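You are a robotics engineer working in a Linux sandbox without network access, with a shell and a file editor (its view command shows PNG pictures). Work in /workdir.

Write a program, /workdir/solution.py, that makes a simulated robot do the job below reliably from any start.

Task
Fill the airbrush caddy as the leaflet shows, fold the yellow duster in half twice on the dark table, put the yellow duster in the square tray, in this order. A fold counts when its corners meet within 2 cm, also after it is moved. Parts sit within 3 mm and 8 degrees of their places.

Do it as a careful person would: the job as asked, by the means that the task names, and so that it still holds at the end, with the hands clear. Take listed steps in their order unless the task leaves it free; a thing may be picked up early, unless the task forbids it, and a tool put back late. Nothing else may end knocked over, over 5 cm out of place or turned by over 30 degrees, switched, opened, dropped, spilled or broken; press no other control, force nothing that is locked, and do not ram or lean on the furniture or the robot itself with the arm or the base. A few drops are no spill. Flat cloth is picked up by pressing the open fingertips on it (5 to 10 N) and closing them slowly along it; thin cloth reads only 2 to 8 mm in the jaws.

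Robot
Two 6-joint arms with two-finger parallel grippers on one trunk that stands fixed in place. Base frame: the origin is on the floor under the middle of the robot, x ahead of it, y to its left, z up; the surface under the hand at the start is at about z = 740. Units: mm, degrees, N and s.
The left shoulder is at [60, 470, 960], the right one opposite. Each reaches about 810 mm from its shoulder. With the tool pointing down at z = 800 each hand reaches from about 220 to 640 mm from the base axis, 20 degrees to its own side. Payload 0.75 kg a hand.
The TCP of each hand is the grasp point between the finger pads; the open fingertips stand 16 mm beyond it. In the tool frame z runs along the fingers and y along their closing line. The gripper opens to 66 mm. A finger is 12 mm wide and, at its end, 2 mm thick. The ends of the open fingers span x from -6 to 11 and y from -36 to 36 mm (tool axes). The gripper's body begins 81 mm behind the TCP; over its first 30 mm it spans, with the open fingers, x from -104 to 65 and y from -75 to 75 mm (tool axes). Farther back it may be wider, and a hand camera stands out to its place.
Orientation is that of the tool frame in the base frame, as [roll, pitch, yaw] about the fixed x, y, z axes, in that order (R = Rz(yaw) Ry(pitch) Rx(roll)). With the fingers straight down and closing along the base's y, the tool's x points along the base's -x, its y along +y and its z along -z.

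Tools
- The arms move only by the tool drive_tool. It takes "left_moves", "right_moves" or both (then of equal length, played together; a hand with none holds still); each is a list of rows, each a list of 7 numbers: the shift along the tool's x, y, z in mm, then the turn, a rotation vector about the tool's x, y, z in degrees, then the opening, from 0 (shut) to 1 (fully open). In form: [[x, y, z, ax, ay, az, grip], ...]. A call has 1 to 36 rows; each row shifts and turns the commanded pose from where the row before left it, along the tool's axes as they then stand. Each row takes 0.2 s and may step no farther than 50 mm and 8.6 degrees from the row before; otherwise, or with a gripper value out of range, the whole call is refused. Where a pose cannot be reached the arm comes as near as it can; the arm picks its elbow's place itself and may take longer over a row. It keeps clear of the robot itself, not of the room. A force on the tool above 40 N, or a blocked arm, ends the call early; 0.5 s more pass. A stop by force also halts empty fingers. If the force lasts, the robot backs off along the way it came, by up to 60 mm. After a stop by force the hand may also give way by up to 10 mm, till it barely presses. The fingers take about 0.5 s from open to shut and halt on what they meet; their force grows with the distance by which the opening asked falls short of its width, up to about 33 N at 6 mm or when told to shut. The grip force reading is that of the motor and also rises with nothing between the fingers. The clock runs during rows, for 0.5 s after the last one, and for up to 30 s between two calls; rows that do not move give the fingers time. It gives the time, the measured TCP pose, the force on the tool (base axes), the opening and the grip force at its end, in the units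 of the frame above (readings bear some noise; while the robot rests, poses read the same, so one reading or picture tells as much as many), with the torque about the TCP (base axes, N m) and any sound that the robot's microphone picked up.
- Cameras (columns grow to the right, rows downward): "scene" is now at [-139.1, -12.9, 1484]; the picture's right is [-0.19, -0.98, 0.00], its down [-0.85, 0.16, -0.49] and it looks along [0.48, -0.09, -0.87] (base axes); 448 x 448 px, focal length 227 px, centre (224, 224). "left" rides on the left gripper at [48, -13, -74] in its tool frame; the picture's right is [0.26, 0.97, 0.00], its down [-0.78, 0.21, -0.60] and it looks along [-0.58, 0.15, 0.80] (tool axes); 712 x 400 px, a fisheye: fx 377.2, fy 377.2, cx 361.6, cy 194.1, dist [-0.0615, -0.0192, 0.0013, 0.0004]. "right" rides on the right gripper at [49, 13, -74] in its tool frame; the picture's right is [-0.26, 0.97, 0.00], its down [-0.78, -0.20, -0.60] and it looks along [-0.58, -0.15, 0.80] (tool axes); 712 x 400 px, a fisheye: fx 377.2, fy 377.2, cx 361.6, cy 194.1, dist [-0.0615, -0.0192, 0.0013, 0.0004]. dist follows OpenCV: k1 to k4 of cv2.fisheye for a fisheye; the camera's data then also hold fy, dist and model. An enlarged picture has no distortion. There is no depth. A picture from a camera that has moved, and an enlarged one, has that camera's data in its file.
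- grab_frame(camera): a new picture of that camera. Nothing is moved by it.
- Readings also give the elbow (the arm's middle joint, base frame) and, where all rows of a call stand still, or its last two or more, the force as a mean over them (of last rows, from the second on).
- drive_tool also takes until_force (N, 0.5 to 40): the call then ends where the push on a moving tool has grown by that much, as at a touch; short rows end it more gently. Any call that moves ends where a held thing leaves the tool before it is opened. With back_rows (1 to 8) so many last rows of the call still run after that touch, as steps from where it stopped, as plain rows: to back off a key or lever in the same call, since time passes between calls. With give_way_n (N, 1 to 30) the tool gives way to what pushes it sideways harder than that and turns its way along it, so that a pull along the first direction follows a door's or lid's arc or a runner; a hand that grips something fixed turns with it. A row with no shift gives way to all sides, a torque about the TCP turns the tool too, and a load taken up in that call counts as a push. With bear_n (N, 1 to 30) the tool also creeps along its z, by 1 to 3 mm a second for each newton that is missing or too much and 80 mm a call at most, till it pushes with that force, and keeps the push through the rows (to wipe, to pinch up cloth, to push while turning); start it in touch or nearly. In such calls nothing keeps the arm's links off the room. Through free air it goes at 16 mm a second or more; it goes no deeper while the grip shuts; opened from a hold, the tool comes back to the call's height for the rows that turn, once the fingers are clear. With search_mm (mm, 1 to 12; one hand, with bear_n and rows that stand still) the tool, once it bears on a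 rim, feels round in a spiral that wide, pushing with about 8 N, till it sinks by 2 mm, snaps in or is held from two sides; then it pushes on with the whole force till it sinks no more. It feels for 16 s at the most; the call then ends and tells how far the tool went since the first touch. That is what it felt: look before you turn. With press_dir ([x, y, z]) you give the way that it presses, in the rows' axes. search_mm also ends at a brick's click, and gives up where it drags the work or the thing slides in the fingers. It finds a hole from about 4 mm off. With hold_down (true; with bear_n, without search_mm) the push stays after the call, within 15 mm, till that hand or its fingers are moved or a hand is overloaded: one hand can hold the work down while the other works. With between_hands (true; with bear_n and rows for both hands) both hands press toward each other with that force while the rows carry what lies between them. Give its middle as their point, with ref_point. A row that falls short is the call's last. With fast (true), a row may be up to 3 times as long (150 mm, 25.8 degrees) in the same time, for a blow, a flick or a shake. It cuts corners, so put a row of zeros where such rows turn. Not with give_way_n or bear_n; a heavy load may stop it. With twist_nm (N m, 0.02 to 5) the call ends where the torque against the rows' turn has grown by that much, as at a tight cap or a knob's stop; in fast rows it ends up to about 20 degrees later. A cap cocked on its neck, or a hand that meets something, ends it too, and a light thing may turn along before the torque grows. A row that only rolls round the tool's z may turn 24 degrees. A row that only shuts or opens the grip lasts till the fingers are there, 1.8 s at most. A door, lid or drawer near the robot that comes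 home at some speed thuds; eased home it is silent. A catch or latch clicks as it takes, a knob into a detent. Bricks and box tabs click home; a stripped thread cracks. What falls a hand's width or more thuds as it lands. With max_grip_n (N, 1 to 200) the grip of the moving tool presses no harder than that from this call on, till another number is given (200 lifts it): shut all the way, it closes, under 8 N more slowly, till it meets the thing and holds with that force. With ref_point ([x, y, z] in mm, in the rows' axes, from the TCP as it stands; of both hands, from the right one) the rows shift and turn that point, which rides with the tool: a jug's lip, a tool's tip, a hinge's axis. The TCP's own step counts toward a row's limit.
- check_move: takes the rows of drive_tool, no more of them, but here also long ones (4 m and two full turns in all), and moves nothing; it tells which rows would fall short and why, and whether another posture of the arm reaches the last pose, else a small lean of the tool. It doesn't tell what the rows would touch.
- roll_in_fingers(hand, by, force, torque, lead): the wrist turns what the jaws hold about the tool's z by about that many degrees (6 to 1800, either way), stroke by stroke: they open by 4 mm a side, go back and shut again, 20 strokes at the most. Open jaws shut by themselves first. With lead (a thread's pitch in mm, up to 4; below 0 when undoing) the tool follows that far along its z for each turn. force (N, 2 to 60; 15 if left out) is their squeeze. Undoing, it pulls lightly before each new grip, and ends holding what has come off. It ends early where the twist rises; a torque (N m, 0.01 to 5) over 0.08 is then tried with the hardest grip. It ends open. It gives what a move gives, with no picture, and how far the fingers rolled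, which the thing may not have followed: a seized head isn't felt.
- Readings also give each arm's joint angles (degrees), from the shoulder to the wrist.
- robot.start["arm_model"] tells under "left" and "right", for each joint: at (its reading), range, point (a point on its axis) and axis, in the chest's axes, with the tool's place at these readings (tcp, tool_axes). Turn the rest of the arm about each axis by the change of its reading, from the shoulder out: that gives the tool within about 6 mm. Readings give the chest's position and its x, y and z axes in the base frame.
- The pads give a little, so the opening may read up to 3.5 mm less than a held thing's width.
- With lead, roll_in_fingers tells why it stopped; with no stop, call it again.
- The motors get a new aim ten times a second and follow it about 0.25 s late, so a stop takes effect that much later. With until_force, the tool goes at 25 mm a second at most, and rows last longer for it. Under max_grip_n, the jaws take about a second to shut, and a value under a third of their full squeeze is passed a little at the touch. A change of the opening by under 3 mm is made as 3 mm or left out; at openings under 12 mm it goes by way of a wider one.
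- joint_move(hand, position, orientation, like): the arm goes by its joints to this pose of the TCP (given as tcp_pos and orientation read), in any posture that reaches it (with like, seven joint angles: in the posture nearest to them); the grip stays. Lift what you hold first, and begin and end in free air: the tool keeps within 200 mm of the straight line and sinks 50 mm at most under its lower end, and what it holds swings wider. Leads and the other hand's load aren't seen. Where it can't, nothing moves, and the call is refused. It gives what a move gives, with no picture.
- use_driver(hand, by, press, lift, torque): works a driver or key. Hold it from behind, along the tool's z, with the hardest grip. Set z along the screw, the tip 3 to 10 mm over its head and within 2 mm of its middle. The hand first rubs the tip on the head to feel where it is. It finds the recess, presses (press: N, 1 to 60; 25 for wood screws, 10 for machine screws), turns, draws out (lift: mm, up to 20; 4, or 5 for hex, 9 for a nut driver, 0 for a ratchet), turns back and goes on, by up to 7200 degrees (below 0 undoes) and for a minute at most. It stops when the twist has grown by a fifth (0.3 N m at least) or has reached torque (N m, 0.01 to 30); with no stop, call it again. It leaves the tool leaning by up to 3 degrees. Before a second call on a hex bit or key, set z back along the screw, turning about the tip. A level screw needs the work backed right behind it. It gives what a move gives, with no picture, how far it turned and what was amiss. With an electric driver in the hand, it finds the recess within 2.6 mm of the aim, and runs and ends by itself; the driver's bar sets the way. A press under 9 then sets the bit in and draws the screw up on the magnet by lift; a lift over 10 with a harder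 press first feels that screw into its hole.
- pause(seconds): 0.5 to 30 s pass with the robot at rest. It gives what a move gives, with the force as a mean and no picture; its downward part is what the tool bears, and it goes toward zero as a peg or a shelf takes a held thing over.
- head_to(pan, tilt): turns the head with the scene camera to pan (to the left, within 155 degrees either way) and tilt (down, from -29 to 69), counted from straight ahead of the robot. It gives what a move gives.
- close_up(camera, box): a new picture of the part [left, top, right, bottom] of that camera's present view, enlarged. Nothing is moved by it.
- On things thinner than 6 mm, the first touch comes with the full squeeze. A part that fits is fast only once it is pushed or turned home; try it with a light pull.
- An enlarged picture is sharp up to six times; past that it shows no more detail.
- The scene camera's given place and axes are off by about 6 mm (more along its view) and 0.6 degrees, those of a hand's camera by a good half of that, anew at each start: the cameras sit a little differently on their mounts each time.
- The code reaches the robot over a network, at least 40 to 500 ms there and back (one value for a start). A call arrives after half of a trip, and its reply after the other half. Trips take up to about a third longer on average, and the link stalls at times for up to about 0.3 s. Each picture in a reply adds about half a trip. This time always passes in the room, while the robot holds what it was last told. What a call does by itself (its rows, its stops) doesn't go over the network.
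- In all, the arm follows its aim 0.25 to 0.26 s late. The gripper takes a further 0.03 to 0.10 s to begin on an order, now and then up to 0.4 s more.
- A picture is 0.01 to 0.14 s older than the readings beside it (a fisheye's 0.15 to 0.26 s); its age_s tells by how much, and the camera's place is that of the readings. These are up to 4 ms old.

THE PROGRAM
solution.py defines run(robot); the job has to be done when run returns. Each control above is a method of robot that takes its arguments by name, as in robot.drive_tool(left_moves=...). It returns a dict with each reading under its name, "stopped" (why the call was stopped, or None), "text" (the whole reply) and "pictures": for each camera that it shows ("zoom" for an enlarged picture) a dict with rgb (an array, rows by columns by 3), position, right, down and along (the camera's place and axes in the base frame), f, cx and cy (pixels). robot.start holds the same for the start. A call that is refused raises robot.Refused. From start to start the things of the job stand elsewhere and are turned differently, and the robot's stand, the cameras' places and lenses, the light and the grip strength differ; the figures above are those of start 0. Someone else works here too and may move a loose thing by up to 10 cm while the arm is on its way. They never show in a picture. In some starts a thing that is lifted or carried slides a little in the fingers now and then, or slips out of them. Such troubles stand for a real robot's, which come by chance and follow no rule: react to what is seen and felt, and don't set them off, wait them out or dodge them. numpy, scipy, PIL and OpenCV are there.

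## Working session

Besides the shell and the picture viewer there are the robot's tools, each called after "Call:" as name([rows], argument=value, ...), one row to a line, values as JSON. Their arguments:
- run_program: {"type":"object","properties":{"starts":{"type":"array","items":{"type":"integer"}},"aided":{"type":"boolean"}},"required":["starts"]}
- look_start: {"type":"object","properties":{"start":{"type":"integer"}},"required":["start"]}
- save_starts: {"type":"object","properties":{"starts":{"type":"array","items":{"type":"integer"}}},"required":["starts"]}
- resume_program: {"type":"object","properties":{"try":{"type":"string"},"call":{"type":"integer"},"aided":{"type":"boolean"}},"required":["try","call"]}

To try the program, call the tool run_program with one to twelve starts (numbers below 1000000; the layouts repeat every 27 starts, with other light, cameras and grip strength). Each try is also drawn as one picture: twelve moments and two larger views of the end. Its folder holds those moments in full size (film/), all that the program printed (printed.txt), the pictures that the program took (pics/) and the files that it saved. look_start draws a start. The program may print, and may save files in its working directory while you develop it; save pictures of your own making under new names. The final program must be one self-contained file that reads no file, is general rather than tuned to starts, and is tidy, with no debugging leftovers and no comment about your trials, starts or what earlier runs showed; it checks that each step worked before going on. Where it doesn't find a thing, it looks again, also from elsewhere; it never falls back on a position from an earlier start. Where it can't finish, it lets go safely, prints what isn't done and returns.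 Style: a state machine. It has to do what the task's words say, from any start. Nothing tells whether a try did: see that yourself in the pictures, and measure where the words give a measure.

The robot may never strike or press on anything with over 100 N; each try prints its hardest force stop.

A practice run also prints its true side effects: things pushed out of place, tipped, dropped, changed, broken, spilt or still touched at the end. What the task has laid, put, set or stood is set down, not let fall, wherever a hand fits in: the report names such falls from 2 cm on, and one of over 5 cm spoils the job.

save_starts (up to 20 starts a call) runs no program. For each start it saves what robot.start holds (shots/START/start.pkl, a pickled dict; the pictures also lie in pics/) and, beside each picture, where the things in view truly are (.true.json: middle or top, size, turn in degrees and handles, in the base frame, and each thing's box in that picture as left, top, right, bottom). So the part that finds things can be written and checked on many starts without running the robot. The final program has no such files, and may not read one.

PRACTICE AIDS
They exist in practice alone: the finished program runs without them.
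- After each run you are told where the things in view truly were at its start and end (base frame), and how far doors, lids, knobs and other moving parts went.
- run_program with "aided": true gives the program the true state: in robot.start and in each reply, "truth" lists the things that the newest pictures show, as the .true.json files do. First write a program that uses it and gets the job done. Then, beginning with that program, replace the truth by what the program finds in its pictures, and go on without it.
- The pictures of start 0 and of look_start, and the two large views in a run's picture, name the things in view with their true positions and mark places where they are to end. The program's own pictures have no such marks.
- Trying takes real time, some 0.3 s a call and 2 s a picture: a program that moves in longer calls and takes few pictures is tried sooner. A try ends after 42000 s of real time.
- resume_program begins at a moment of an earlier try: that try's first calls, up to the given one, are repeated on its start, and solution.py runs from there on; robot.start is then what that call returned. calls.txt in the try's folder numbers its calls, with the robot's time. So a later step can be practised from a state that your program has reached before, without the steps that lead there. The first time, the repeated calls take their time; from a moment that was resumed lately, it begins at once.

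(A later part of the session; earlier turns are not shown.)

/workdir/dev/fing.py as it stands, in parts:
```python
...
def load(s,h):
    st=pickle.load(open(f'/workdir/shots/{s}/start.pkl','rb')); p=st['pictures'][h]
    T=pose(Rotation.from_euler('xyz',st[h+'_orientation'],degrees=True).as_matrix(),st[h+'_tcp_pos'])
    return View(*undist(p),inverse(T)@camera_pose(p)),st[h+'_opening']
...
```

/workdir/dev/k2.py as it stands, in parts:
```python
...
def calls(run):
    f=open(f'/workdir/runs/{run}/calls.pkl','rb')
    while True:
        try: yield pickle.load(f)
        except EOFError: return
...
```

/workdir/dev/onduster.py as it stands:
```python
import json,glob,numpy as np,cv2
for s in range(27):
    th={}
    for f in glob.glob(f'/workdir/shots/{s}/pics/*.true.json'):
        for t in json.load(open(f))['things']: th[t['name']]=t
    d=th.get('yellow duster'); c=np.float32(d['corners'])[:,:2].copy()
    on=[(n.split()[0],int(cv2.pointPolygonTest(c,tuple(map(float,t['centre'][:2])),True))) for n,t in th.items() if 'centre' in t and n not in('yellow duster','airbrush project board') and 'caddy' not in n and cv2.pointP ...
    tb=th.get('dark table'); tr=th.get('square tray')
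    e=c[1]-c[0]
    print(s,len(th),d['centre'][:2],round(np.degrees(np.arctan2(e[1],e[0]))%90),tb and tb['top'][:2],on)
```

View /workdir/dev/a.png

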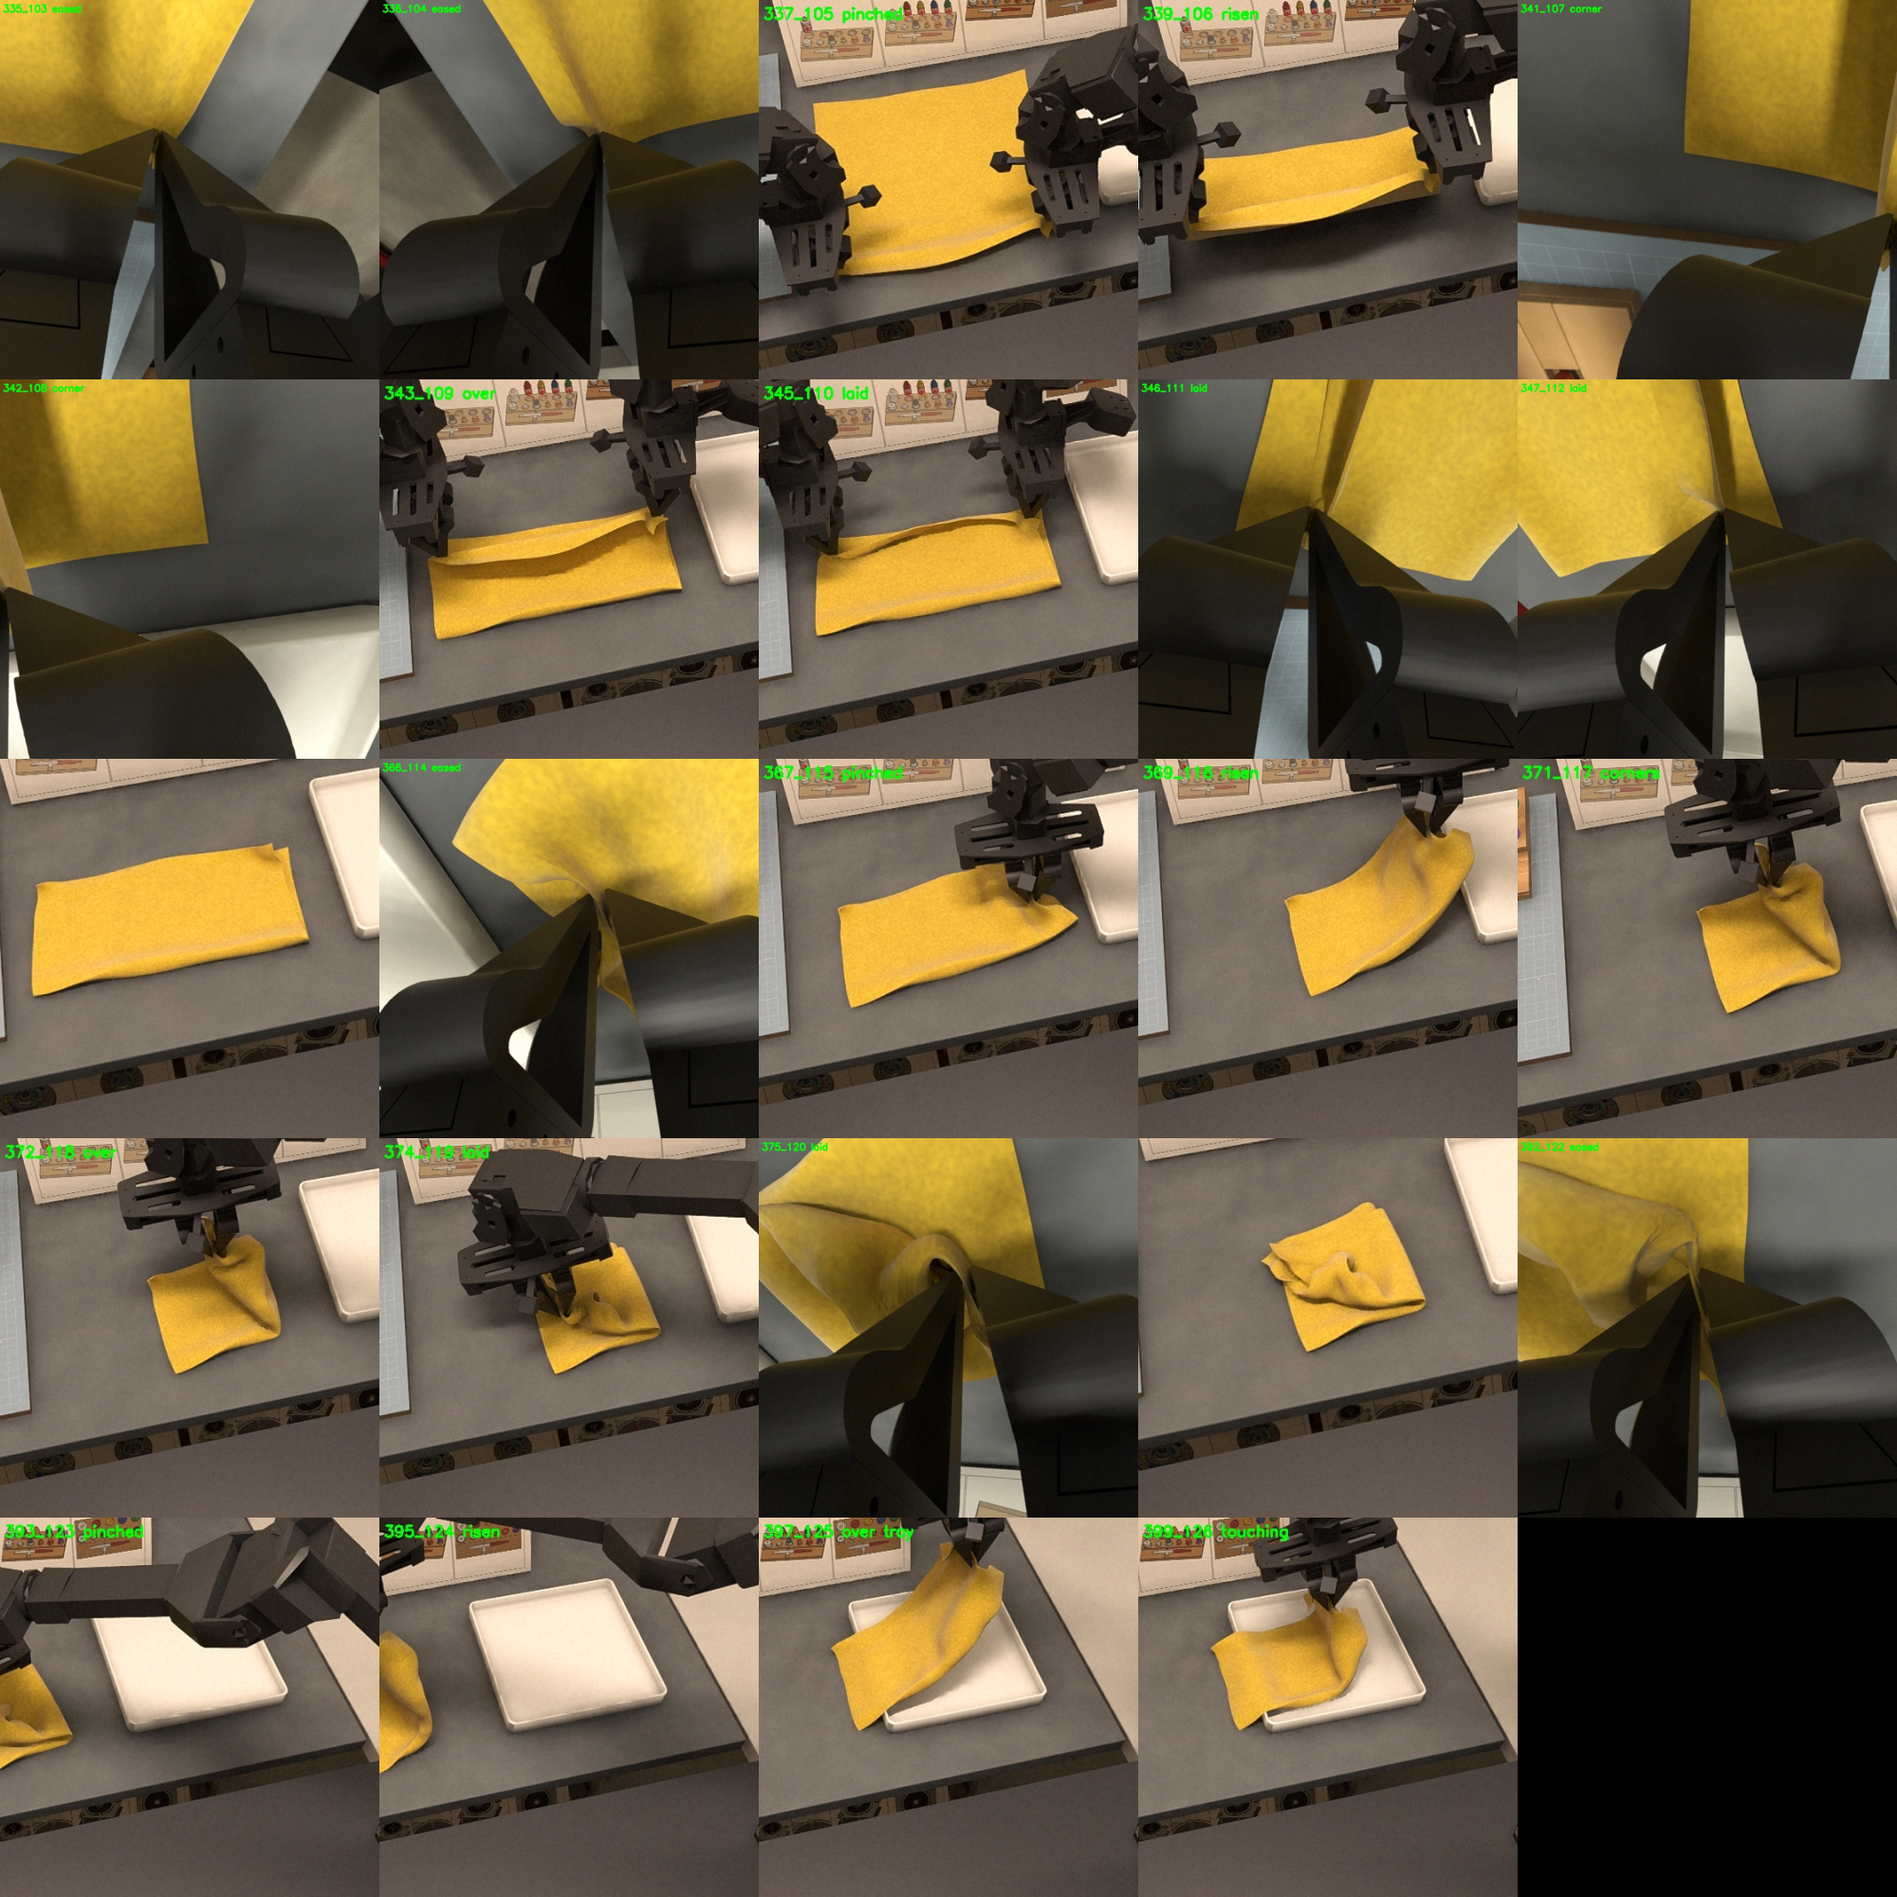

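```bash
cd /workdir; cat runs/01[5-7]*/notes.txt | grep TEXT | cut -c1-420 | awk '{k=substr($0,index($0,"TEXT"),60)} !s[k]++' | head -12; python - <<'E'
import pickle
f=open('runs/017_start147/calls.pkl','rb'); L=[]
while 1:
    try: L.append(pickle.load(f))
    except EOFError: break
for c,k,r in L:
    if c=='drive_tool' and 'reach' in r['text']: print(r['text'][:900]); print([x for x in r if x not in ('text','truth')]); break
E
sed -n '/^class Fingers/,/^class Fingertips/p;/^def hand_points/,/^$/p' src/20_shapes.py; sed -n '/^class View/,/^class Fit/p' src/30_vision.py | grep -n "def \|\"\"\""
```

```text
[150 296s] TEXT time_s: 295.8 left_tcp_pos: [408.6, 68.0, 758.5] left_orientation: [179.2, 5.1, 85.2] left_wrist_force: [1.5, -1.8, -0.9] left_mean force: [1.57, -1.77, 0.26] left_wrist_torque: [0.03, 0.02, -0.01] left_opening: 11.9 left_grasp_force: 0.0 left_joint angles: [47.9, 48.1, 0.0, 73.8, 3.9, 54.1, -49.1] 
[115 216s] TEXT time_s: 215.8 left_tcp_pos: [416.9, 68.4, 757.6] left_orientation: [179.4, 0.9, 87.6] left_wrist_force: [1.5, -3.5, 0.3] left_mean force: [1.75, -1.63, 0.99] left_wrist_torque: [0.05, 0.08, 0.01] left_opening: 11.8 left_grasp_force: 0.2 left_joint angles: [48.3, 51.1, 0.0, 67.7, 0.1, 60.2, -44.2] le
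[158 302s] TEXT time_s: 302.0 left_tcp_pos: [380.5, 71.7, 758.4] left_orientation: [177.6, 3.5, 90.5] left_wrist_force: [0.3, -0.1, 0.3] left_mean force: [-0.13, 0.2, 0.98] left_wrist_torque: [-0.01, -0.05, -0.01] left_opening: 12.4 left_grasp_force: 0.0 left_joint angles: [51.1, 44.5, 0.0, 81.2, 0.3, 50.2, -38.6] 
[190 376s] TEXT time_s: 376.2 left_tcp_pos: [238.2, -53.6, 761.8] left_orientation: [179.6, 5.9, -174.1] left_wrist_force: [-1.6, 8.4, 2.3] left_wrist_torque: [-0.07, -0.07, -0.03] left_opening: 21.8 left_grasp_force: 0.1 left_joint angles: [73.3, 54.2, 0.0, 60.7, -6.4, 64.4, 82.0] left_elbow: [140.1, 204.2, 1087.0
[191 377s] TEXT time_s: 377.0 left_tcp_pos: [238.2, -53.7, 761.8] left_orientation: [179.6, 5.9, -174.1] left_wrist_force: [-1.9, 8.8, 2.7] left_wrist_torque: [-0.04, -0.08, -0.02] left_opening: 21.8 left_grasp_force: 0.1 left_joint angles: [73.3, 54.2, 0.0, 60.7, -6.4, 64.4, 82.0] left_elbow: [139.9, 203.0, 1087.1
[145 332s] TEXT time_s: 332.5 left_tcp_pos: [421.4, 58.8, 758.3] left_orientation: [178.7, 4.9, 85.9] left_wrist_force: [2.4, -2.2, 0.4] left_mean force: [0.96, -0.97, 0.42] left_wrist_torque: [0.03, 0.07, 0.0] left_opening: 12.0 left_grasp_force: 0.0 left_joint angles: [47.7, 50.8, 0.0, 68.3, 3.1, 56.7, -48.0] lef
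[223 537s] TEXT time_s: 537.2 left_tcp_pos: [257.7, 38.5, 761.1] left_orientation: [-178.1, -17.0, -86.0] left_wrist_force: [2.7, -3.9, -0.6] left_wrist_torque: [-0.02, 0.07, 0.09] left_opening: 22.2 left_grasp_force: 0.1 left_joint angles: [63.4, 34.1, 0.0, 104.0, 10.8, 25.8, 148.6] left_elbow: [157.0, 275.9, 1175
[224 538s] TEXT time_s: 538.5 left_tcp_pos: [257.6, 38.5, 761.1] left_orientation: [-178.1, -17.0, -86.1] left_wrist_force: [2.4, -3.0, -0.2] left_wrist_torque: [0.07, 0.12, 0.04] left_opening: 22.2 left_grasp_force: 0.0 left_joint angles: [63.4, 34.1, 0.0, 104.0, 10.8, 25.8, 148.6] left_elbow: [157.0, 275.9, 1175.
[171 380s] TEXT time_s: 379.5 left_tcp_pos: [412.7, 51.1, 759.2] left_orientation: [179.0, 8.9, 85.8] left_wrist_force: [2.7, -2.0, 0.9] left_mean force: [1.5, -1.65, 0.44] left_wrist_torque: [0.04, 0.11, 0.05] left_opening: 12.0 left_grasp_force: 0.1 left_joint angles: [47.8, 49.2, 0.0, 71.7, 7.2, 52.4, -50.4] lef
[106 209s] TEXT time_s: 209.2 left_tcp_pos: [426.1, 55.0, 758.6] left_orientation: [179.2, 4.9, 87.1] left_wrist_force: [1.7, -2.7, -0.3] left_mean force: [1.16, -1.42, 0.18] left_wrist_torque: [0.08, 0.02, 0.01] left_opening: 12.0 left_grasp_force: 0.0 left_joint angles: [47.5, 52.2, 0.0, 65.4, 3.4, 58.4, -47.1] l
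[229 476s] TEXT time_s: 476.2 left_tcp_pos: [304.0, 568.4, 1040.4] left_orientation: [-178.6, 0.2, -178.7] left_wrist_force: [0.8, 0.3, -0.4] left_wrist_torque: [0.0, -0.05, 0.02] left_opening: 65.7 left_grasp_force: 0.1 left_joint angles: [-23.0, -17.8, 0.0, 112.3, 1.3, 85.8, -21.8] left_elbow: [27.9, 456.1, 1264.
[231 479s] TEXT time_s: 478.6 left_tcp_pos: [303.9, 568.4, 1040.5] left_orientation: [-178.6, 0.2, -178.7] left_wrist_force: [1.7, 0.8, -0.9] left_wrist_torque: [0.02, -0.04, 0.01] left_opening: 65.7 left_grasp_force: 0.0 left_joint angles: [-23.0, -17.8, 0.0, 112.3, 1.3, 85.8, -21.8] left_elbow: [27.9, 456.1, 1264
time_s: 215.8
left_tcp_pos: [416.9, 68.4, 757.6]
left_orientation: [179.4, 0.9, 87.6]
left_wrist_force: [1.5, -3.5, 0.3]
left_mean force: [1.75, -1.63, 0.99]
left_wrist_torque: [0.05, 0.08, 0.01]
left_opening: 11.8
left_grasp_force: 0.2
left_joint angles: [48.3, 51.1, 0.0, 67.7, 0.1, 60.2, -44.2]
left_elbow: [239.9, 267.9, 1101.9]
left hand out of reach, approached as far as the arm can: row 1 (row 1: the arm can't take that pose from this posture; short by 0.0 mm and 4.0 degrees)
right_tcp_pos: [418.5, -130.7, 758.0]
right_orientation: [179.6, 1.4, 91.3]
right_wrist_force: [0.6, 0.1, 1.2]
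right_mean force: [-0.18, 0.54, 0.9]
right_wrist_torque: [0.05, -0.04, 0.06]
right_opening: 12.0
right_grasp_force: 0.0
right_joint angles: [44.0, 44.4, 0.0, 81.4, -1.6, 54.9, 133.5]
right_elbow: [241.9, -294.8, 1133.1]
left joints allow a turn about the tool's z of: [130.0, -220.0]
right joints allow 
['stopped', 'time_s', 'left_tcp_pos', 'left_orientation', 'left_wrist_force', 'left_mean force', 'left_wrist_torque', 'left_opening', 'left_grasp_force', 'left_joint angles', 'left_elbow', 'left hand out of reach, approached as far as the arm can', 'right_tcp_pos', 'right_orientation', 'right_wrist_force', 'right_mean force', 'right_wrist_torque', 'right_opening', 'right_grasp_force', 'right_joint angles', 'right_elbow', "left joints allow a turn about the tool's z of", "right joints allow a turn about the tool's z of", 'chest position', 'chest axes', 'head pan, tilt', 'pictures']
class Fingers:
    """Both fingers at one opening, in the tool frame."""
    TIP = 16.0
    DEPTHS = np.array([0, 58, 64, 76, 85, 97.0])
    BACK = np.array([-1, -21.5, -27, -31, -22, -22.0])
    FRONT = np.array([8.5, 20.7, 29, 32, 22, 22.0])
    middle, reach = -Z * 33, 85

    def __init__(self, opening):
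        self.half = opening / 2 + 0.5

    def section(self, depth):
        """Spans in x and in |y| at a depth behind the fingertips."""
        return (np.interp(depth, self.DEPTHS, self.BACK), np.interp(depth, self.DEPTHS, self.FRONT),
                self.half + 0.09 * depth, self.half + np.minimum(2.9 + 0.41 * depth, 27))

    def distance(self, points):
        x, y, depth = points[..., 0], abs(points[..., 1]), self.TIP - points[..., 2]
        back, front, inner, outer = self.section(np.clip(depth, 0, None))
        return np.max([back - x, x - front, inner - y, y - outer, -depth], 0)

    def points(self):
        out = []
        for depth in (0, 5, 10, 16, 23, 30, 38, 46, 55, 64, 76, 88):
            back, front, inner, outer = self.section(depth)
            for x in np.linspace(back, front, 2 + depth // 20):
                out += [(x, side * y, self.TIP - depth) for side in (1, -1) for y in (inner, outer)]
        return np.array(out)


class Fingertips:
def hand_points(side):
    """Points on the rail, the hand camera, the mount opposite it and the wrist."""
    rail = [(x, y, -81) for x in (-22, -7, 7, 22) for y in np.linspace(-76, 76, 11)]
    plate = [(x, y, -107) for x in (-36, 36) for y in np.linspace(-76, 76, 11)]
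    camera = [(x, y - 15 * side, z) for x, z in ((42, -83), (48, -74), (57, -70), (63, -78), (68, -87))
              for y in (-10, 0, 10)]
    mount = [(x, y, z) for x, z in ((-37, -86), (-60, -112), (-74, -106), (-87, -100), (-100, -94), (-114, -118))
             for y in (-21, -7, 7, 21)]
    wrist = [(x, y, z) for x in (-30, 30) for y in (-30, 0, 30) for z in (-135, -170, -205)]
    return np.array(rail + plate + camera + mount + wrist, float)

2:    """An undistorted picture with the pose of its camera."""
6:    def __init__(self, rgb, f, centre, T, hand=None):
13:    def eye(self):
16:    def project(self, points):
20:    def ray(self, uv):
24:    def on_plane(self, uv, height):
28:    def scale(self, point):
29:        """Pixels per mm at a point."""
32:    def covers(self, uv, margin=3):
35:    def from_above(self, low, high, height, step):
36:        """The picture laid flat: rows run along x, columns along y."""
41:    def visible(self, points, things):
42:        """Which points are in the picture and not behind one of the things."""
58:    def outline(self, thing, others=(), step=None):
59:        """Visible edge points of a thing and their tangents, in its own frame."""
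65:    def coloured(self, thing, others=(), step=3.5):
66:        """Where a thing's visible surface falls in the picture, and its materials there."""
74:    def colour_match(self, thing, others=()):
75:        """The share of a thing's surface that has the right colour, and how far its surroundings have that too."""
89:    def edge_match(self, thing, others=()):
90:        """How well the picture's edges lie on a thing's outline and run along it."""
100:    def trace(self, T, points, tangents):
101:        """Where edge points fall in the picture, and their normals there."""
106:    def nearest_edges(self, uv, normals, reach):
107:        """Offset and strength of the best edge across each point."""
123:    """A window of a view at about one pixel per mm, for sliding templates over it."""
125:    def __init__(self, view, uv, half, scale):
140:    def slide(self, maps, uv, reach):
141:        """Mean of each map at its point, for every shift within reach."""
150:    def edge_score(self, uv, normals, reach):
154:    def colour_score(self, uv, materials, reach):
157:    def shifts(self, score):
158:        """The shift in the picture that each cell of a score stands for."""
162:def peaks(score, apart, count):
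163:    """Rows and columns of the highest local maxima."""
168:def picture_jacobian(view, T, points):
169:    """How the pixels of a thing's points move with a twist of its pose: N x 2 x 6."""
177:def follow_shift(view, T, points, shift, doubt):
178:    """The likeliest pose that moves these points by a shift in the picture."""
```

```bash
cd /workdir; python - <<'E'
import pickle,glob,collections
C=collections.Counter()
for p in sorted(glob.glob('runs/01[0-7]_*/calls.pkl')):
    f=open(p,'rb')
    while 1:
        try: c,k,r=pickle.load(f)
        except EOFError: break
        for key in r:
            if 'reach' in key or 'sound' in key or 'heard' in key or 'note' in key: print(p[5:17],key[:30],str(r[key])[:330], len(k.get('left_moves',k.get('right_moves',[]))))
            C[key]+=1
print([ (k,v) for k,v in C.items() if v<3000])
E
```

```text
017_start120 left hand out of reach, approa row 1 (row 1: the arm can't take that pose from this posture; short by 0.0 mm and 3.0 degrees) 6
017_start147 left hand out of reach, approa row 1 (row 1: the arm can't take that pose from this posture; short by 0.0 mm and 4.0 degrees) 6
017_start147 left hand out of reach, approa row 1 (row 1: the arm can't take that pose from this posture; short by 0.0 mm and 4.0 degrees) 6
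017_start147 left hand out of reach, approa row 1 (row 1: the arm would meet the robot's body; short by 40.0 mm and 3.0 degrees) 10
017_start147 left hand out of reach, approa row 1 (row 1: the arm would meet the robot's body; short by 35.0 mm and 7.0 degrees) 4
017_start201 left hand out of reach, approa row 1 (row 1: the arm can't take that pose from this posture; short by 0.0 mm and 3.0 degrees) 6
017_start201 left hand out of reach, approa row 1 (row 1: the arm would meet the robot's body; short by 5.0 mm and 1.0 degrees) 10
017_start201 left hand out of reach, approa row 1 (row 1: the arm would meet the robot's body; short by 30.0 mm and 1.0 degrees) 5
017_start282 left hand out of reach, approa row 1 (row 1: the arm can't take that pose from this posture; short by 0.0 mm and 3.0 degrees) 6
017_start309 left hand out of reach, approa row 1 (row 1: the arm can't take that pose from this posture; short by 0.0 mm and 3.0 degrees) 6
017_start309 right hand out of reach, appro row 4 (row 4: the arm would meet the robot's body; short by 4.0 mm and 0.0 degrees) 5
017_start309 right hand out of reach, appro row 2 (row 2: the arm would meet the robot's body; short by 4.0 mm and 0.0 degrees) 3
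017_start309 right hand out of reach, appro row 1 (row 1: the arm would meet the robot's body; short by 9.0 mm and 1.0 degrees) 5
017_start39/ left hand out of reach, approa row 1 (row 1: the arm can't take that pose from this posture; short by 0.0 mm and 3.0 degrees) 6
017_start66/ left hand out of reach, approa row 1 (row 1: the arm can't take that pose from this posture; short by 0.0 mm and 3.0 degrees) 6
017_start66/ right hand out of reach, appro row 1 (row 1: the arm would meet the robot's body; short by 3.0 mm and 0.0 degrees) 5
[('6.89 times; it has an f, cx and cy of its own', 54), ("left joints allow a turn about the tool's z of", 2565), ('1.36 times; it has an f, cx and cy of its own', 16), ('1.07 times; it has an f, cx and cy of its own', 11), ('0.91 times; it has an f, cx and cy of its own', 4), ('1.01 times; it has an f, cx and cy of its own', 4), ('1.39 times; it has an f, cx and cy of its own', 3), ('1.22 times; it has an f, cx and cy of its own', 14), ('left_mean force', 354), ('right_mean force', 354), ('1.08 times; it has an f, cx and cy of its own', 22), ('1.09 times; it has an f, cx and cy of its own', 8), ('1.24 times; it has an f, cx and cy of its own', 14), ('4.59 times; it has an f, cx and cy of its own', 5), ('4.99 times; it has an f, cx and cy of its own', 1), ('2.06 times; it has an f, cx and cy of its own', 1), ('1.86 times; it has an f, cx and cy of its own', 4), ('4.48 times; it has an f, cx and cy of its own', 23), ('4.65 times; it has an f, cx and cy of its own', 3), ('4.74 times; it has an f, cx and cy of its own', 3), ('1.57 times; it has an f, cx and cy of its own', 7), ('1.46 times; it has an f, cx and cy of its own', 2), ('1.48 times; it has an f, cx and cy of its own', 4), ('4.37 times; it has an f, cx and cy of its own', 3), ('4.26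 times; it has an f, cx and cy of its own', 2), ('4.76 times; it has an f, cx and cy of its own', 12), ('1.92 times; it has an f, cx and cy of its own', 1), ('1.66 times; it has an f, cx and cy of its own', 1), ('3.80 times; it has an f, cx and cy of its own', 2), ('4.98 times; it has an f, cx and cy of its own', 5), ('5.08 times; it has an f, cx and cy of its own', 1), ('1.85 times; it has an f, cx and cy of its own', 2), ('1.74 times; it has an f, cx and cy of its own', 6), ('4.89 times; it has an f, cx and cy of its own', 2), ('4.94 times; it has an f, cx and cy of its own', 4), ('4.75 times; it has an f, cx and cy of its own', 5), ('4.95 times; it has an f, cx and cy of its own', 4), ('1.63 times; it has an f, cx and cy of its own', 2), ('1.47 times; it has an f, cx and cy of its own', 3), ('4.72 times; it has an f, cx and cy of its own', 4), ('1.59 times; it has an f, cx and cy of its own', 4), ('4.85 times; it has an f, cx and cy of its own', 5), ('3.92 times; it has an f, cx and cy of its own', 2), ('1.95 times; it has an f, cx and cy of its own', 6), ('1.76 times; it has an f, cx and cy of its own', 4), ('3.38 times; it has an f, cx and cy of its own', 1), ('1.78 times; it has an f, cx and cy of its own', 2), ('4.63 times; it has an f, cx and cy of its own', 4), ('3.70 times; it has an f, cx and cy of its own', 1), ('3.50 times; it has an f, cx and cy of its own', 2), ('1.82 times; it has an f, cx and cy of its own', 3), ('1.67 times; it has an f, cx and cy of its own', 3), ('4.04 times; it has an f, cx and cy of its own', 1), ('4.00 times; it has an f, cx and cy of its own', 1), ('1.75 times; it has an f, cx and cy of its own', 2), ('1.62 times; it has an f, cx and cy of its own', 3), ('the left tool went since the first touch', 5), ('stopped in row 4 (left hand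)', 5), ('4.09 times; it has an f, cx and cy of its own', 2), ('3.99 times; it has an f, cx and cy of its own', 1), ('1.60 times; it has an f, cx and cy of its own', 3), ('3.72 times; it has an f, cx and cy of its own', 1), ('5.60 times; it has an f, cx and cy of its own', 15), ('1.37 times; it has an f, cx and cy of its own', 28), ('0.86 times; it has an f, cx and cy of its own', 3), ('1.13 times; it has an f, cx and cy of its own', 9), ('1.17 times; it has an f, cx and cy of its own', 27), ('1.28 times; it has an f, cx and cy of its own', 7), ('1.00 times; it has an f, cx and cy of its own', 4), ('1.19 times; it has an f, cx and cy of its own', 12), ('2.27 times; it has an f, cx and cy of its own', 1), ("right joints allow a turn about the tool's z of", 1488), ('1.35 times; it has an f, cx and cy of its own', 26), ('1.10 times; it has an f, cx and cy of its own', 15), ('1.14 times; it has an f, cx and cy of its own', 5), ('2.77 times; it has an f, cx and cy of its own', 1), ('2.74 times; it has an f, cx and cy of its own', 1), ('2.68 times; it has an f, cx and cy of its own', 2), ('2.67 times; it has an f, cx and cy of its own', 1), ('4.25 times; it has an f, cx and cy of its own', 4), ('1.73 times; it has an f, cx and cy of its own', 1), ('1.56 times; it has an f, cx and cy of its own', 7), ('3.60 times; it has an f, cx and cy of its own', 1), ('4.67 times; it has an f, cx and cy of its own', 5), ('4.82 times; it has an f, cx and cy of its own', 28), ('1.52 times; it has an f, cx and cy of its own', 4), ('1.32 times; it has an f, cx and cy of its own', 3), ('4.88 times; it has an f, cx and cy of its own', 1), ('3.45 times; it has an f, cx and cy of its own', 1), ('1.55 times; it has an f, cx and cy of its own', 15), ('1.16 times; it has an f, cx and cy of its own', 11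), ('2.17 times; it has an f, cx and cy of its own', 6), ('1.23 times; it has an f, cx and cy of its own', 13), ('1.18 times; it has an f, cx and cy of its own', 11), ('stopped in row 6 (right hand)', 3), ('1.25 times; it has an f, cx and cy of its own', 13), ('5.46 times; it has an f, cx and cy of its own', 25), ('1.79 times; it has an f, cx and cy of its own', 4), ('1.30 times; it has an f, cx and cy of its own', 4), ('5.90 times; it has an f, cx and cy of its own', 4), ('1.20 times; it has an f, cx and cy of its own', 14), ('5.03 times; it has an f, cx and cy of its own', 11), ('5.33 times; it has an f, cx and cy of its own', 139), ('0.88 times; it has an f, cx and cy of its own', 5), ('0.95 times; it has an f, cx and cy of its own', 2), ('4.34 times; it has an f, cx and cy of its own', 3), ('4.92 times; it has an f, cx and cy of its own', 11), ('4.12 times; it has an f, cx and cy of its own', 2), ('4.55 times; it has an f, cx and cy of its own', 8), ('1.29 times; it has an f, cx and cy of its own', 5), ('4.21 times; it has an f, cx and cy of its own', 2), ('1.04 times; it has an f, cx and cy of its own', 6), ('1.15 times; it has an f, cx and cy of its own', 22), ('1.53 times; it has an f, cx and cy of its own', 4), ('2.15 times; it has an f, cx and cy of its own', 5), ('4.57 times; it has an f, cx and cy of its own', 16), ('5.53 times; it has an f, cx and cy of its own', 277), ('0.89 times; it has an f, cx and cy of its own', 6), ('0.98 times; it has an f, cx and cy of its own', 8), ('4.97 times; it has an f, cx and cy of its own', 2), ('2.01 times; it has an f, cx and cy of its own', 2), ('1.80 times; it has an f, cx and cy of its own', 3), ('4.14 times; it has an f, cx and cy of its own', 1), ('4.52 times; it has an f, cx and cy of its own', 16), ('4.50 times; it has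 an f, cx and cy of its own', 3), ('5.67 times; it has an f, cx and cy of its own', 23), ('1.06 times; it has an f, cx and cy of its own', 16), ('2.16 times; it has an f, cx and cy of its own', 10), ('1.11 times; it has an f, cx and cy of its own', 6), ('4.77 times; it has an f, cx and cy of its own', 23), ('7.00 times; it has an f, cx and cy of its own', 114), ('1.05 times; it has an f, cx and cy of its own', 9), ('0.93 times; it has an f, cx and cy of its own', 2), ('5.10 times; it has an f, cx and cy of its own', 2), ('2.14 times; it has an f, cx and cy of its own', 3), ('4.62 times; it has an f, cx and cy of its own', 9), ('4.69 times; it has an f, cx and cy of its own', 2), ('1.49 times; it has an f, cx and cy of its own', 2), ('4.53 times; it has an f, cx and cy of its own', 2), ('5.89 times; it has an f, cx and cy of its own', 128), ('1.26 times; it has an f, cx and cy of its own', 7), ('5.82 times; it has an f, cx and cy of its own', 6), ('7.22 times; it has an f, cx and cy of its own', 114), ('0.97 times; it has an f, cx and cy of its own', 4), ('4.83 times; it has an f, cx and cy of its own', 2), ('5.06 times; it has an f, cx and cy of its own', 3), ('1.98 times; it has an f, cx and cy of its own', 2), ('4.24 times; it has an f, cx and cy of its own', 2), ('4.58 times; it has an f, cx and cy of its own', 2), ('1.34 times; it has an f, cx and cy of its own', 3), ('4.44 times; it has an f, cx and cy of its own', 6), ('1.21 times; it has an f, cx and cy of its own', 10), ('5.74 times; it has an f, cx and cy of its own', 9), ('4.16 times; it has an f, cx and cy of its own', 1), ('1.99 times; it has an f, cx and cy of its own', 2), ('4.61 times; it has an f, cx and cy of its own', 4), ('1.54 times; it has an f, cx and cy of its own', 7), ('stopped in row 9 (right hand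)', 4), ('4.87 times; it has an f, cx and cy of its own', 9), ('0.96 times; it has an f, cx and cy of its own', 3), ('4.45 times; it has an f, cx and cy of its own', 2), ('5.05 times; it has an f, cx and cy of its own', 4), ('5.09 times; it has an f, cx and cy of its own', 20), ('1.88 times; it has an f, cx and cy of its own', 2), ('1.69 times; it has an f, cx and cy of its own', 2), ('4.11 times; it has an f, cx and cy of its own', 2), ('1.50 times; it has an f, cx and cy of its own', 3), ('1.12 times; it has an f, cx and cy of its own', 4), ('0.87 times; it has an f, cx and cy of its own', 4), ('0.94 times; it has an f, cx and cy of its own', 1), ('4.36 times; it has an f, cx and cy of its own', 2), ('5.07 times; it has an f, cx and cy of its own', 2), ('1.94 times; it has an f, cx and cy of its own', 2), ('1.72 times; it has an f, cx and cy of its own', 2), ('4.56 times; it has an f, cx and cy of its own', 1), ('4.15 times; it has an f, cx and cy of its own', 4), ('1.02 times; it has an f, cx and cy of its own', 4), ('stopped in row 12 (right hand)', 1), ('5.40 times; it has an f, cx and cy of its own', 11), ('4.27 times; it has an f, cx and cy of its own', 5), ('4.54 times; it has an f, cx and cy of its own', 3), ('4.96 times; it has an f, cx and cy of its own', 5), ('4.79 times; it has an f, cx and cy of its own', 3), ('1.38 times; it has an f, cx and cy of its own', 4), ('stopped in row 8 (left hand)', 2), ('1.33 times; it has an f, cx and cy of its own', 3), ('5.21 times; it has an f, cx and cy of its own', 80), ('0.92 times; it has an f, cx and cy of its own', 4), ('5.12 times; it has an f, cx and cy of its own', 1), ('2.10 times; it has an f, cx and cy of its own', 2), ('1.93 times; it has an f, cx and cy of its own', 1), ('4.71 times; it has an f, cx and cy of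 its own', 1), ('1.65 times; it has an f, cx and cy of its own', 1), ('4.78 times; it has an f, cx and cy of its own', 3), ('stopped in row 15 (right hand)', 1), ('6.49 times; it has an f, cx and cy of its own', 78), ('0.99 times; it has an f, cx and cy of its own', 4), ('5.04 times; it has an f, cx and cy of its own', 2), ('2.05 times; it has an f, cx and cy of its own', 1), ('1.87 times; it has an f, cx and cy of its own', 1), ('4.42 times; it has an f, cx and cy of its own', 2), ('1.42 times; it has an f, cx and cy of its own', 2), ('4.66 times; it has an f, cx and cy of its own', 1), ('2.13 times; it has an f, cx and cy of its own', 2), ('stopped in row 15 (left hand)', 2), ('5.15 times; it has an f, cx and cy of its own', 5), ('0.90 times; it has an f, cx and cy of its own', 3), ('4.20 times; it has an f, cx and cy of its own', 3), ('2.07 times; it has an f, cx and cy of its own', 1), ('4.43 times; it has an f, cx and cy of its own', 3), ('stops so far', 33), ('4.19 times; it has an f, cx and cy of its own', 2), ('6.22 times; it has an f, cx and cy of its own', 120), ('4.29 times; it has an f, cx and cy of its own', 1), ('2.09 times; it has an f, cx and cy of its own', 1), ('1.91 times; it has an f, cx and cy of its own', 1), ('4.46 times; it has an f, cx and cy of its own', 2), ('1.45 times; it has an f, cx and cy of its own', 1), ('2.19 times; it has an f, cx and cy of its own', 2), ('1.27 times; it has an f, cx and cy of its own', 4), ('1.31 times; it has an f, cx and cy of its own', 4), ('2.00 times; it has an f, cx and cy of its own', 2), ('1.77 times; it has an f, cx and cy of its own', 2), ('4.07 times; it has an f, cx and cy of its own', 1), ('4.13 times; it has an f, cx and cy of its own', 2), ('4.41 times; it has an f, cx and cy of its own', 2), ('4.51 times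; it has an f, cx and cy of its own', 2), ('1.03 times; it has an f, cx and cy of its own', 7), ('1.58 times; it has an f, cx and cy of its own', 2), ('4.33 times; it has an f, cx and cy of its own', 2), ('4.93 times; it has an f, cx and cy of its own', 1), ('1.70 times; it has an f, cx and cy of its own', 1), ('4.22 times; it has an f, cx and cy of its own', 2), ('left hand out of reach, approached as far as the arm can', 12), ('4.31 times; it has an f, cx and cy of its own', 2), ('stopped in row 3 (right hand)', 1), ('1.89 times; it has an f, cx and cy of its own', 1), ('4.60 times; it has an f, cx and cy of its own', 1), ('2.04 times; it has an f, cx and cy of its own', 2), ('4.49 times; it has an f, cx and cy of its own', 2), ('4.84 times; it has an f, cx and cy of its own', 2), ('1.40 times; it has an f, cx and cy of its own', 1), ('stopped in row 10 (left hand)', 2), ('2.02 times; it has an f, cx and cy of its own', 1), ('4.30 times; it has an f, cx and cy of its own', 1), ('4.86 times; it has an f, cx and cy of its own', 3), ('4.47 times; it has an f, cx and cy of its own', 2), ('stopped in row 11 (right hand)', 2), ('1.44 times; it has an f, cx and cy of its own', 1), ('2.18 times; it has an f, cx and cy of its own', 1), ('5.27 times; it has an f, cx and cy of its own', 6), ('stopped in row 8 (right hand)', 1), ('6.05 times; it has an f, cx and cy of its own', 54), ('5.13 times; it has an f, cx and cy of its own', 1), ('5.17 times; it has an f, cx and cy of its own', 1), ('2.11 times; it has an f, cx and cy of its own', 1), ('1.90 times; it has an f, cx and cy of its own', 1), ('4.73 times; it has an f, cx and cy of its own', 1), ('4.90 times; it has an f, cx and cy of its own', 1), ('1.64 times; it has an f, cx and cy of its own', 1), ('4.81 times; it has an f,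 cx and cy of its own', 2), ('5.97 times; it has an f, cx and cy of its own', 36), ('1.43 times; it has an f, cx and cy of its own', 1), ('right hand out of reach, approached as far as the arm can', 4), ('4.17 times; it has an f, cx and cy of its own', 1), ('4.32 times; it has an f, cx and cy of its own', 1), ('stopped in row 7 (left hand)', 1), ('stopped in row 7 (right hand)', 1), ('stopped in row 10 (right hand)', 1), ('1.96 times; it has an f, cx and cy of its own', 1), ('4.68 times; it has an f, cx and cy of its own', 1), ('4.28 times; it has an f, cx and cy of its own', 1), ('stopped in row 11 (left hand)', 1)]
```

```bash
cd /workdir/dev; python onduster.py 2>&1 | cut -c1-170 | head -30
```

```text
0 16 [422.0, -174.0] 89 [500.0, -150.0] [('yellow', -42), ('blue', 95), ('nozzle', 45)]
1 16 [472.0, -124.0] 89 [550.0, -100.0] [('blue', 37), ('cleaner', -39), ('large', 21), ('brass', -8), ('nozzle', -41)]
2 16 [472.0, -74.0] 89 [550.0, -50.0] [('blue', 44), ('large', 55), ('nozzle', -2)]
3 16 [472.0, -173.0] 89 [550.0, -150.0] [('red', 60), ('cleaner', -3), ('nozzle', 27)]
4 16 [422.0, -74.0] 89 [500.0, -50.0] [('red', 38), ('yellow', 46), ('blue', -15), ('small', -36), ('brass', 51)]
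5 16 [522.0, -24.0] 89 [600.0, 0.0] [('small', 42), ('moisture', 109)]
6 16 [422.0, -23.0] 89 [499.0, 0.0] [('green', 13), ('large', -34), ('nozzle', 48), ('needle', 114)]
7 16 [472.0, -73.0] 89 [550.0, -50.0] [('airbrush', 20), ('large', 22)]
8 15 [522.0, 26.0] 89 [600.0, 50.0] [('cleaner', 28), ('moisture', 37)]
9 15 [472.0, -23.0] 89 [549.0, 0.0] [('red', 84), ('blue', 30), ('small', 43)]
10 16 [522.0, -124.0] 89 [600.0, -100.0] [('cleaner', -41), ('small', 15), ('brass', 38), ('nozzle', -22)]
11 15 [522.0, -23.0] 89 [599.0, 0.0] [('large', -33), ('needle', 24)]
12 16 [422.0, -24.0] 89 [500.0, 0.0] [('small', 83), ('moisture', 34)]
13 16 [472.0, -24.0] 89 [550.0, 0.0] [('red', 49), ('blue', 56), ('small', 27), ('nozzle', -20)]
14 16 [422.0, -23.0] 89 [499.0, 0.0] [('airbrush', -34), ('blue', 98), ('small', 47), ('moisture', 38)]
15 16 [472.0, -174.0] 89 [550.0, -150.0] [('green', 24), ('nozzle', 23), ('needle', 32)]
16 16 [476.0, -143.0] 90 [550.0, -100.0] [('green', -24), ('cleaner', 24), ('moisture', 71)]
17 16 [522.0, 27.0] 89 [599.0, 50.0] [('blue', 64), ('green', 7), ('brass', -21)]
18 16 [422.0, 27.0] 89 [499.0, 50.0] [('red', 77), ('small', -40), ('nozzle', 14)]
19 16 [522.0, -123.0] 89 [600.0, -100.0] [('moisture', 72), ('nozzle', 26)]
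20 16 [422.0, -23.0] 89 [499.0, 0.0] [('airbrush', -21), ('cleaner', 104), ('small', 45), ('nozzle', -7)]
21 16 [422.0, -124.0] 89 [500.0, -100.0] [('red', -41), ('large', 52)]
22 16 [422.0, -124.0] 89 [500.0, -100.0] [('yellow', 64), ('blue', 45), ('large', 35), ('moisture', 0)]
23 16 [422.0, -124.0] 89 [500.0, -100.0] [('red', 19), ('large', 0)]
24 16 [422.0, -124.0] 89 [500.0, -100.0] [('blue', 40), ('large', 81), ('nozzle', 31)]
25 16 [472.0, -73.0] 89 [550.0, -50.0] [('yellow', 69), ('large', 33)]
26 15 [534.0, -97.0] 89 [600.0, -50.0] [('red', 17)]
```

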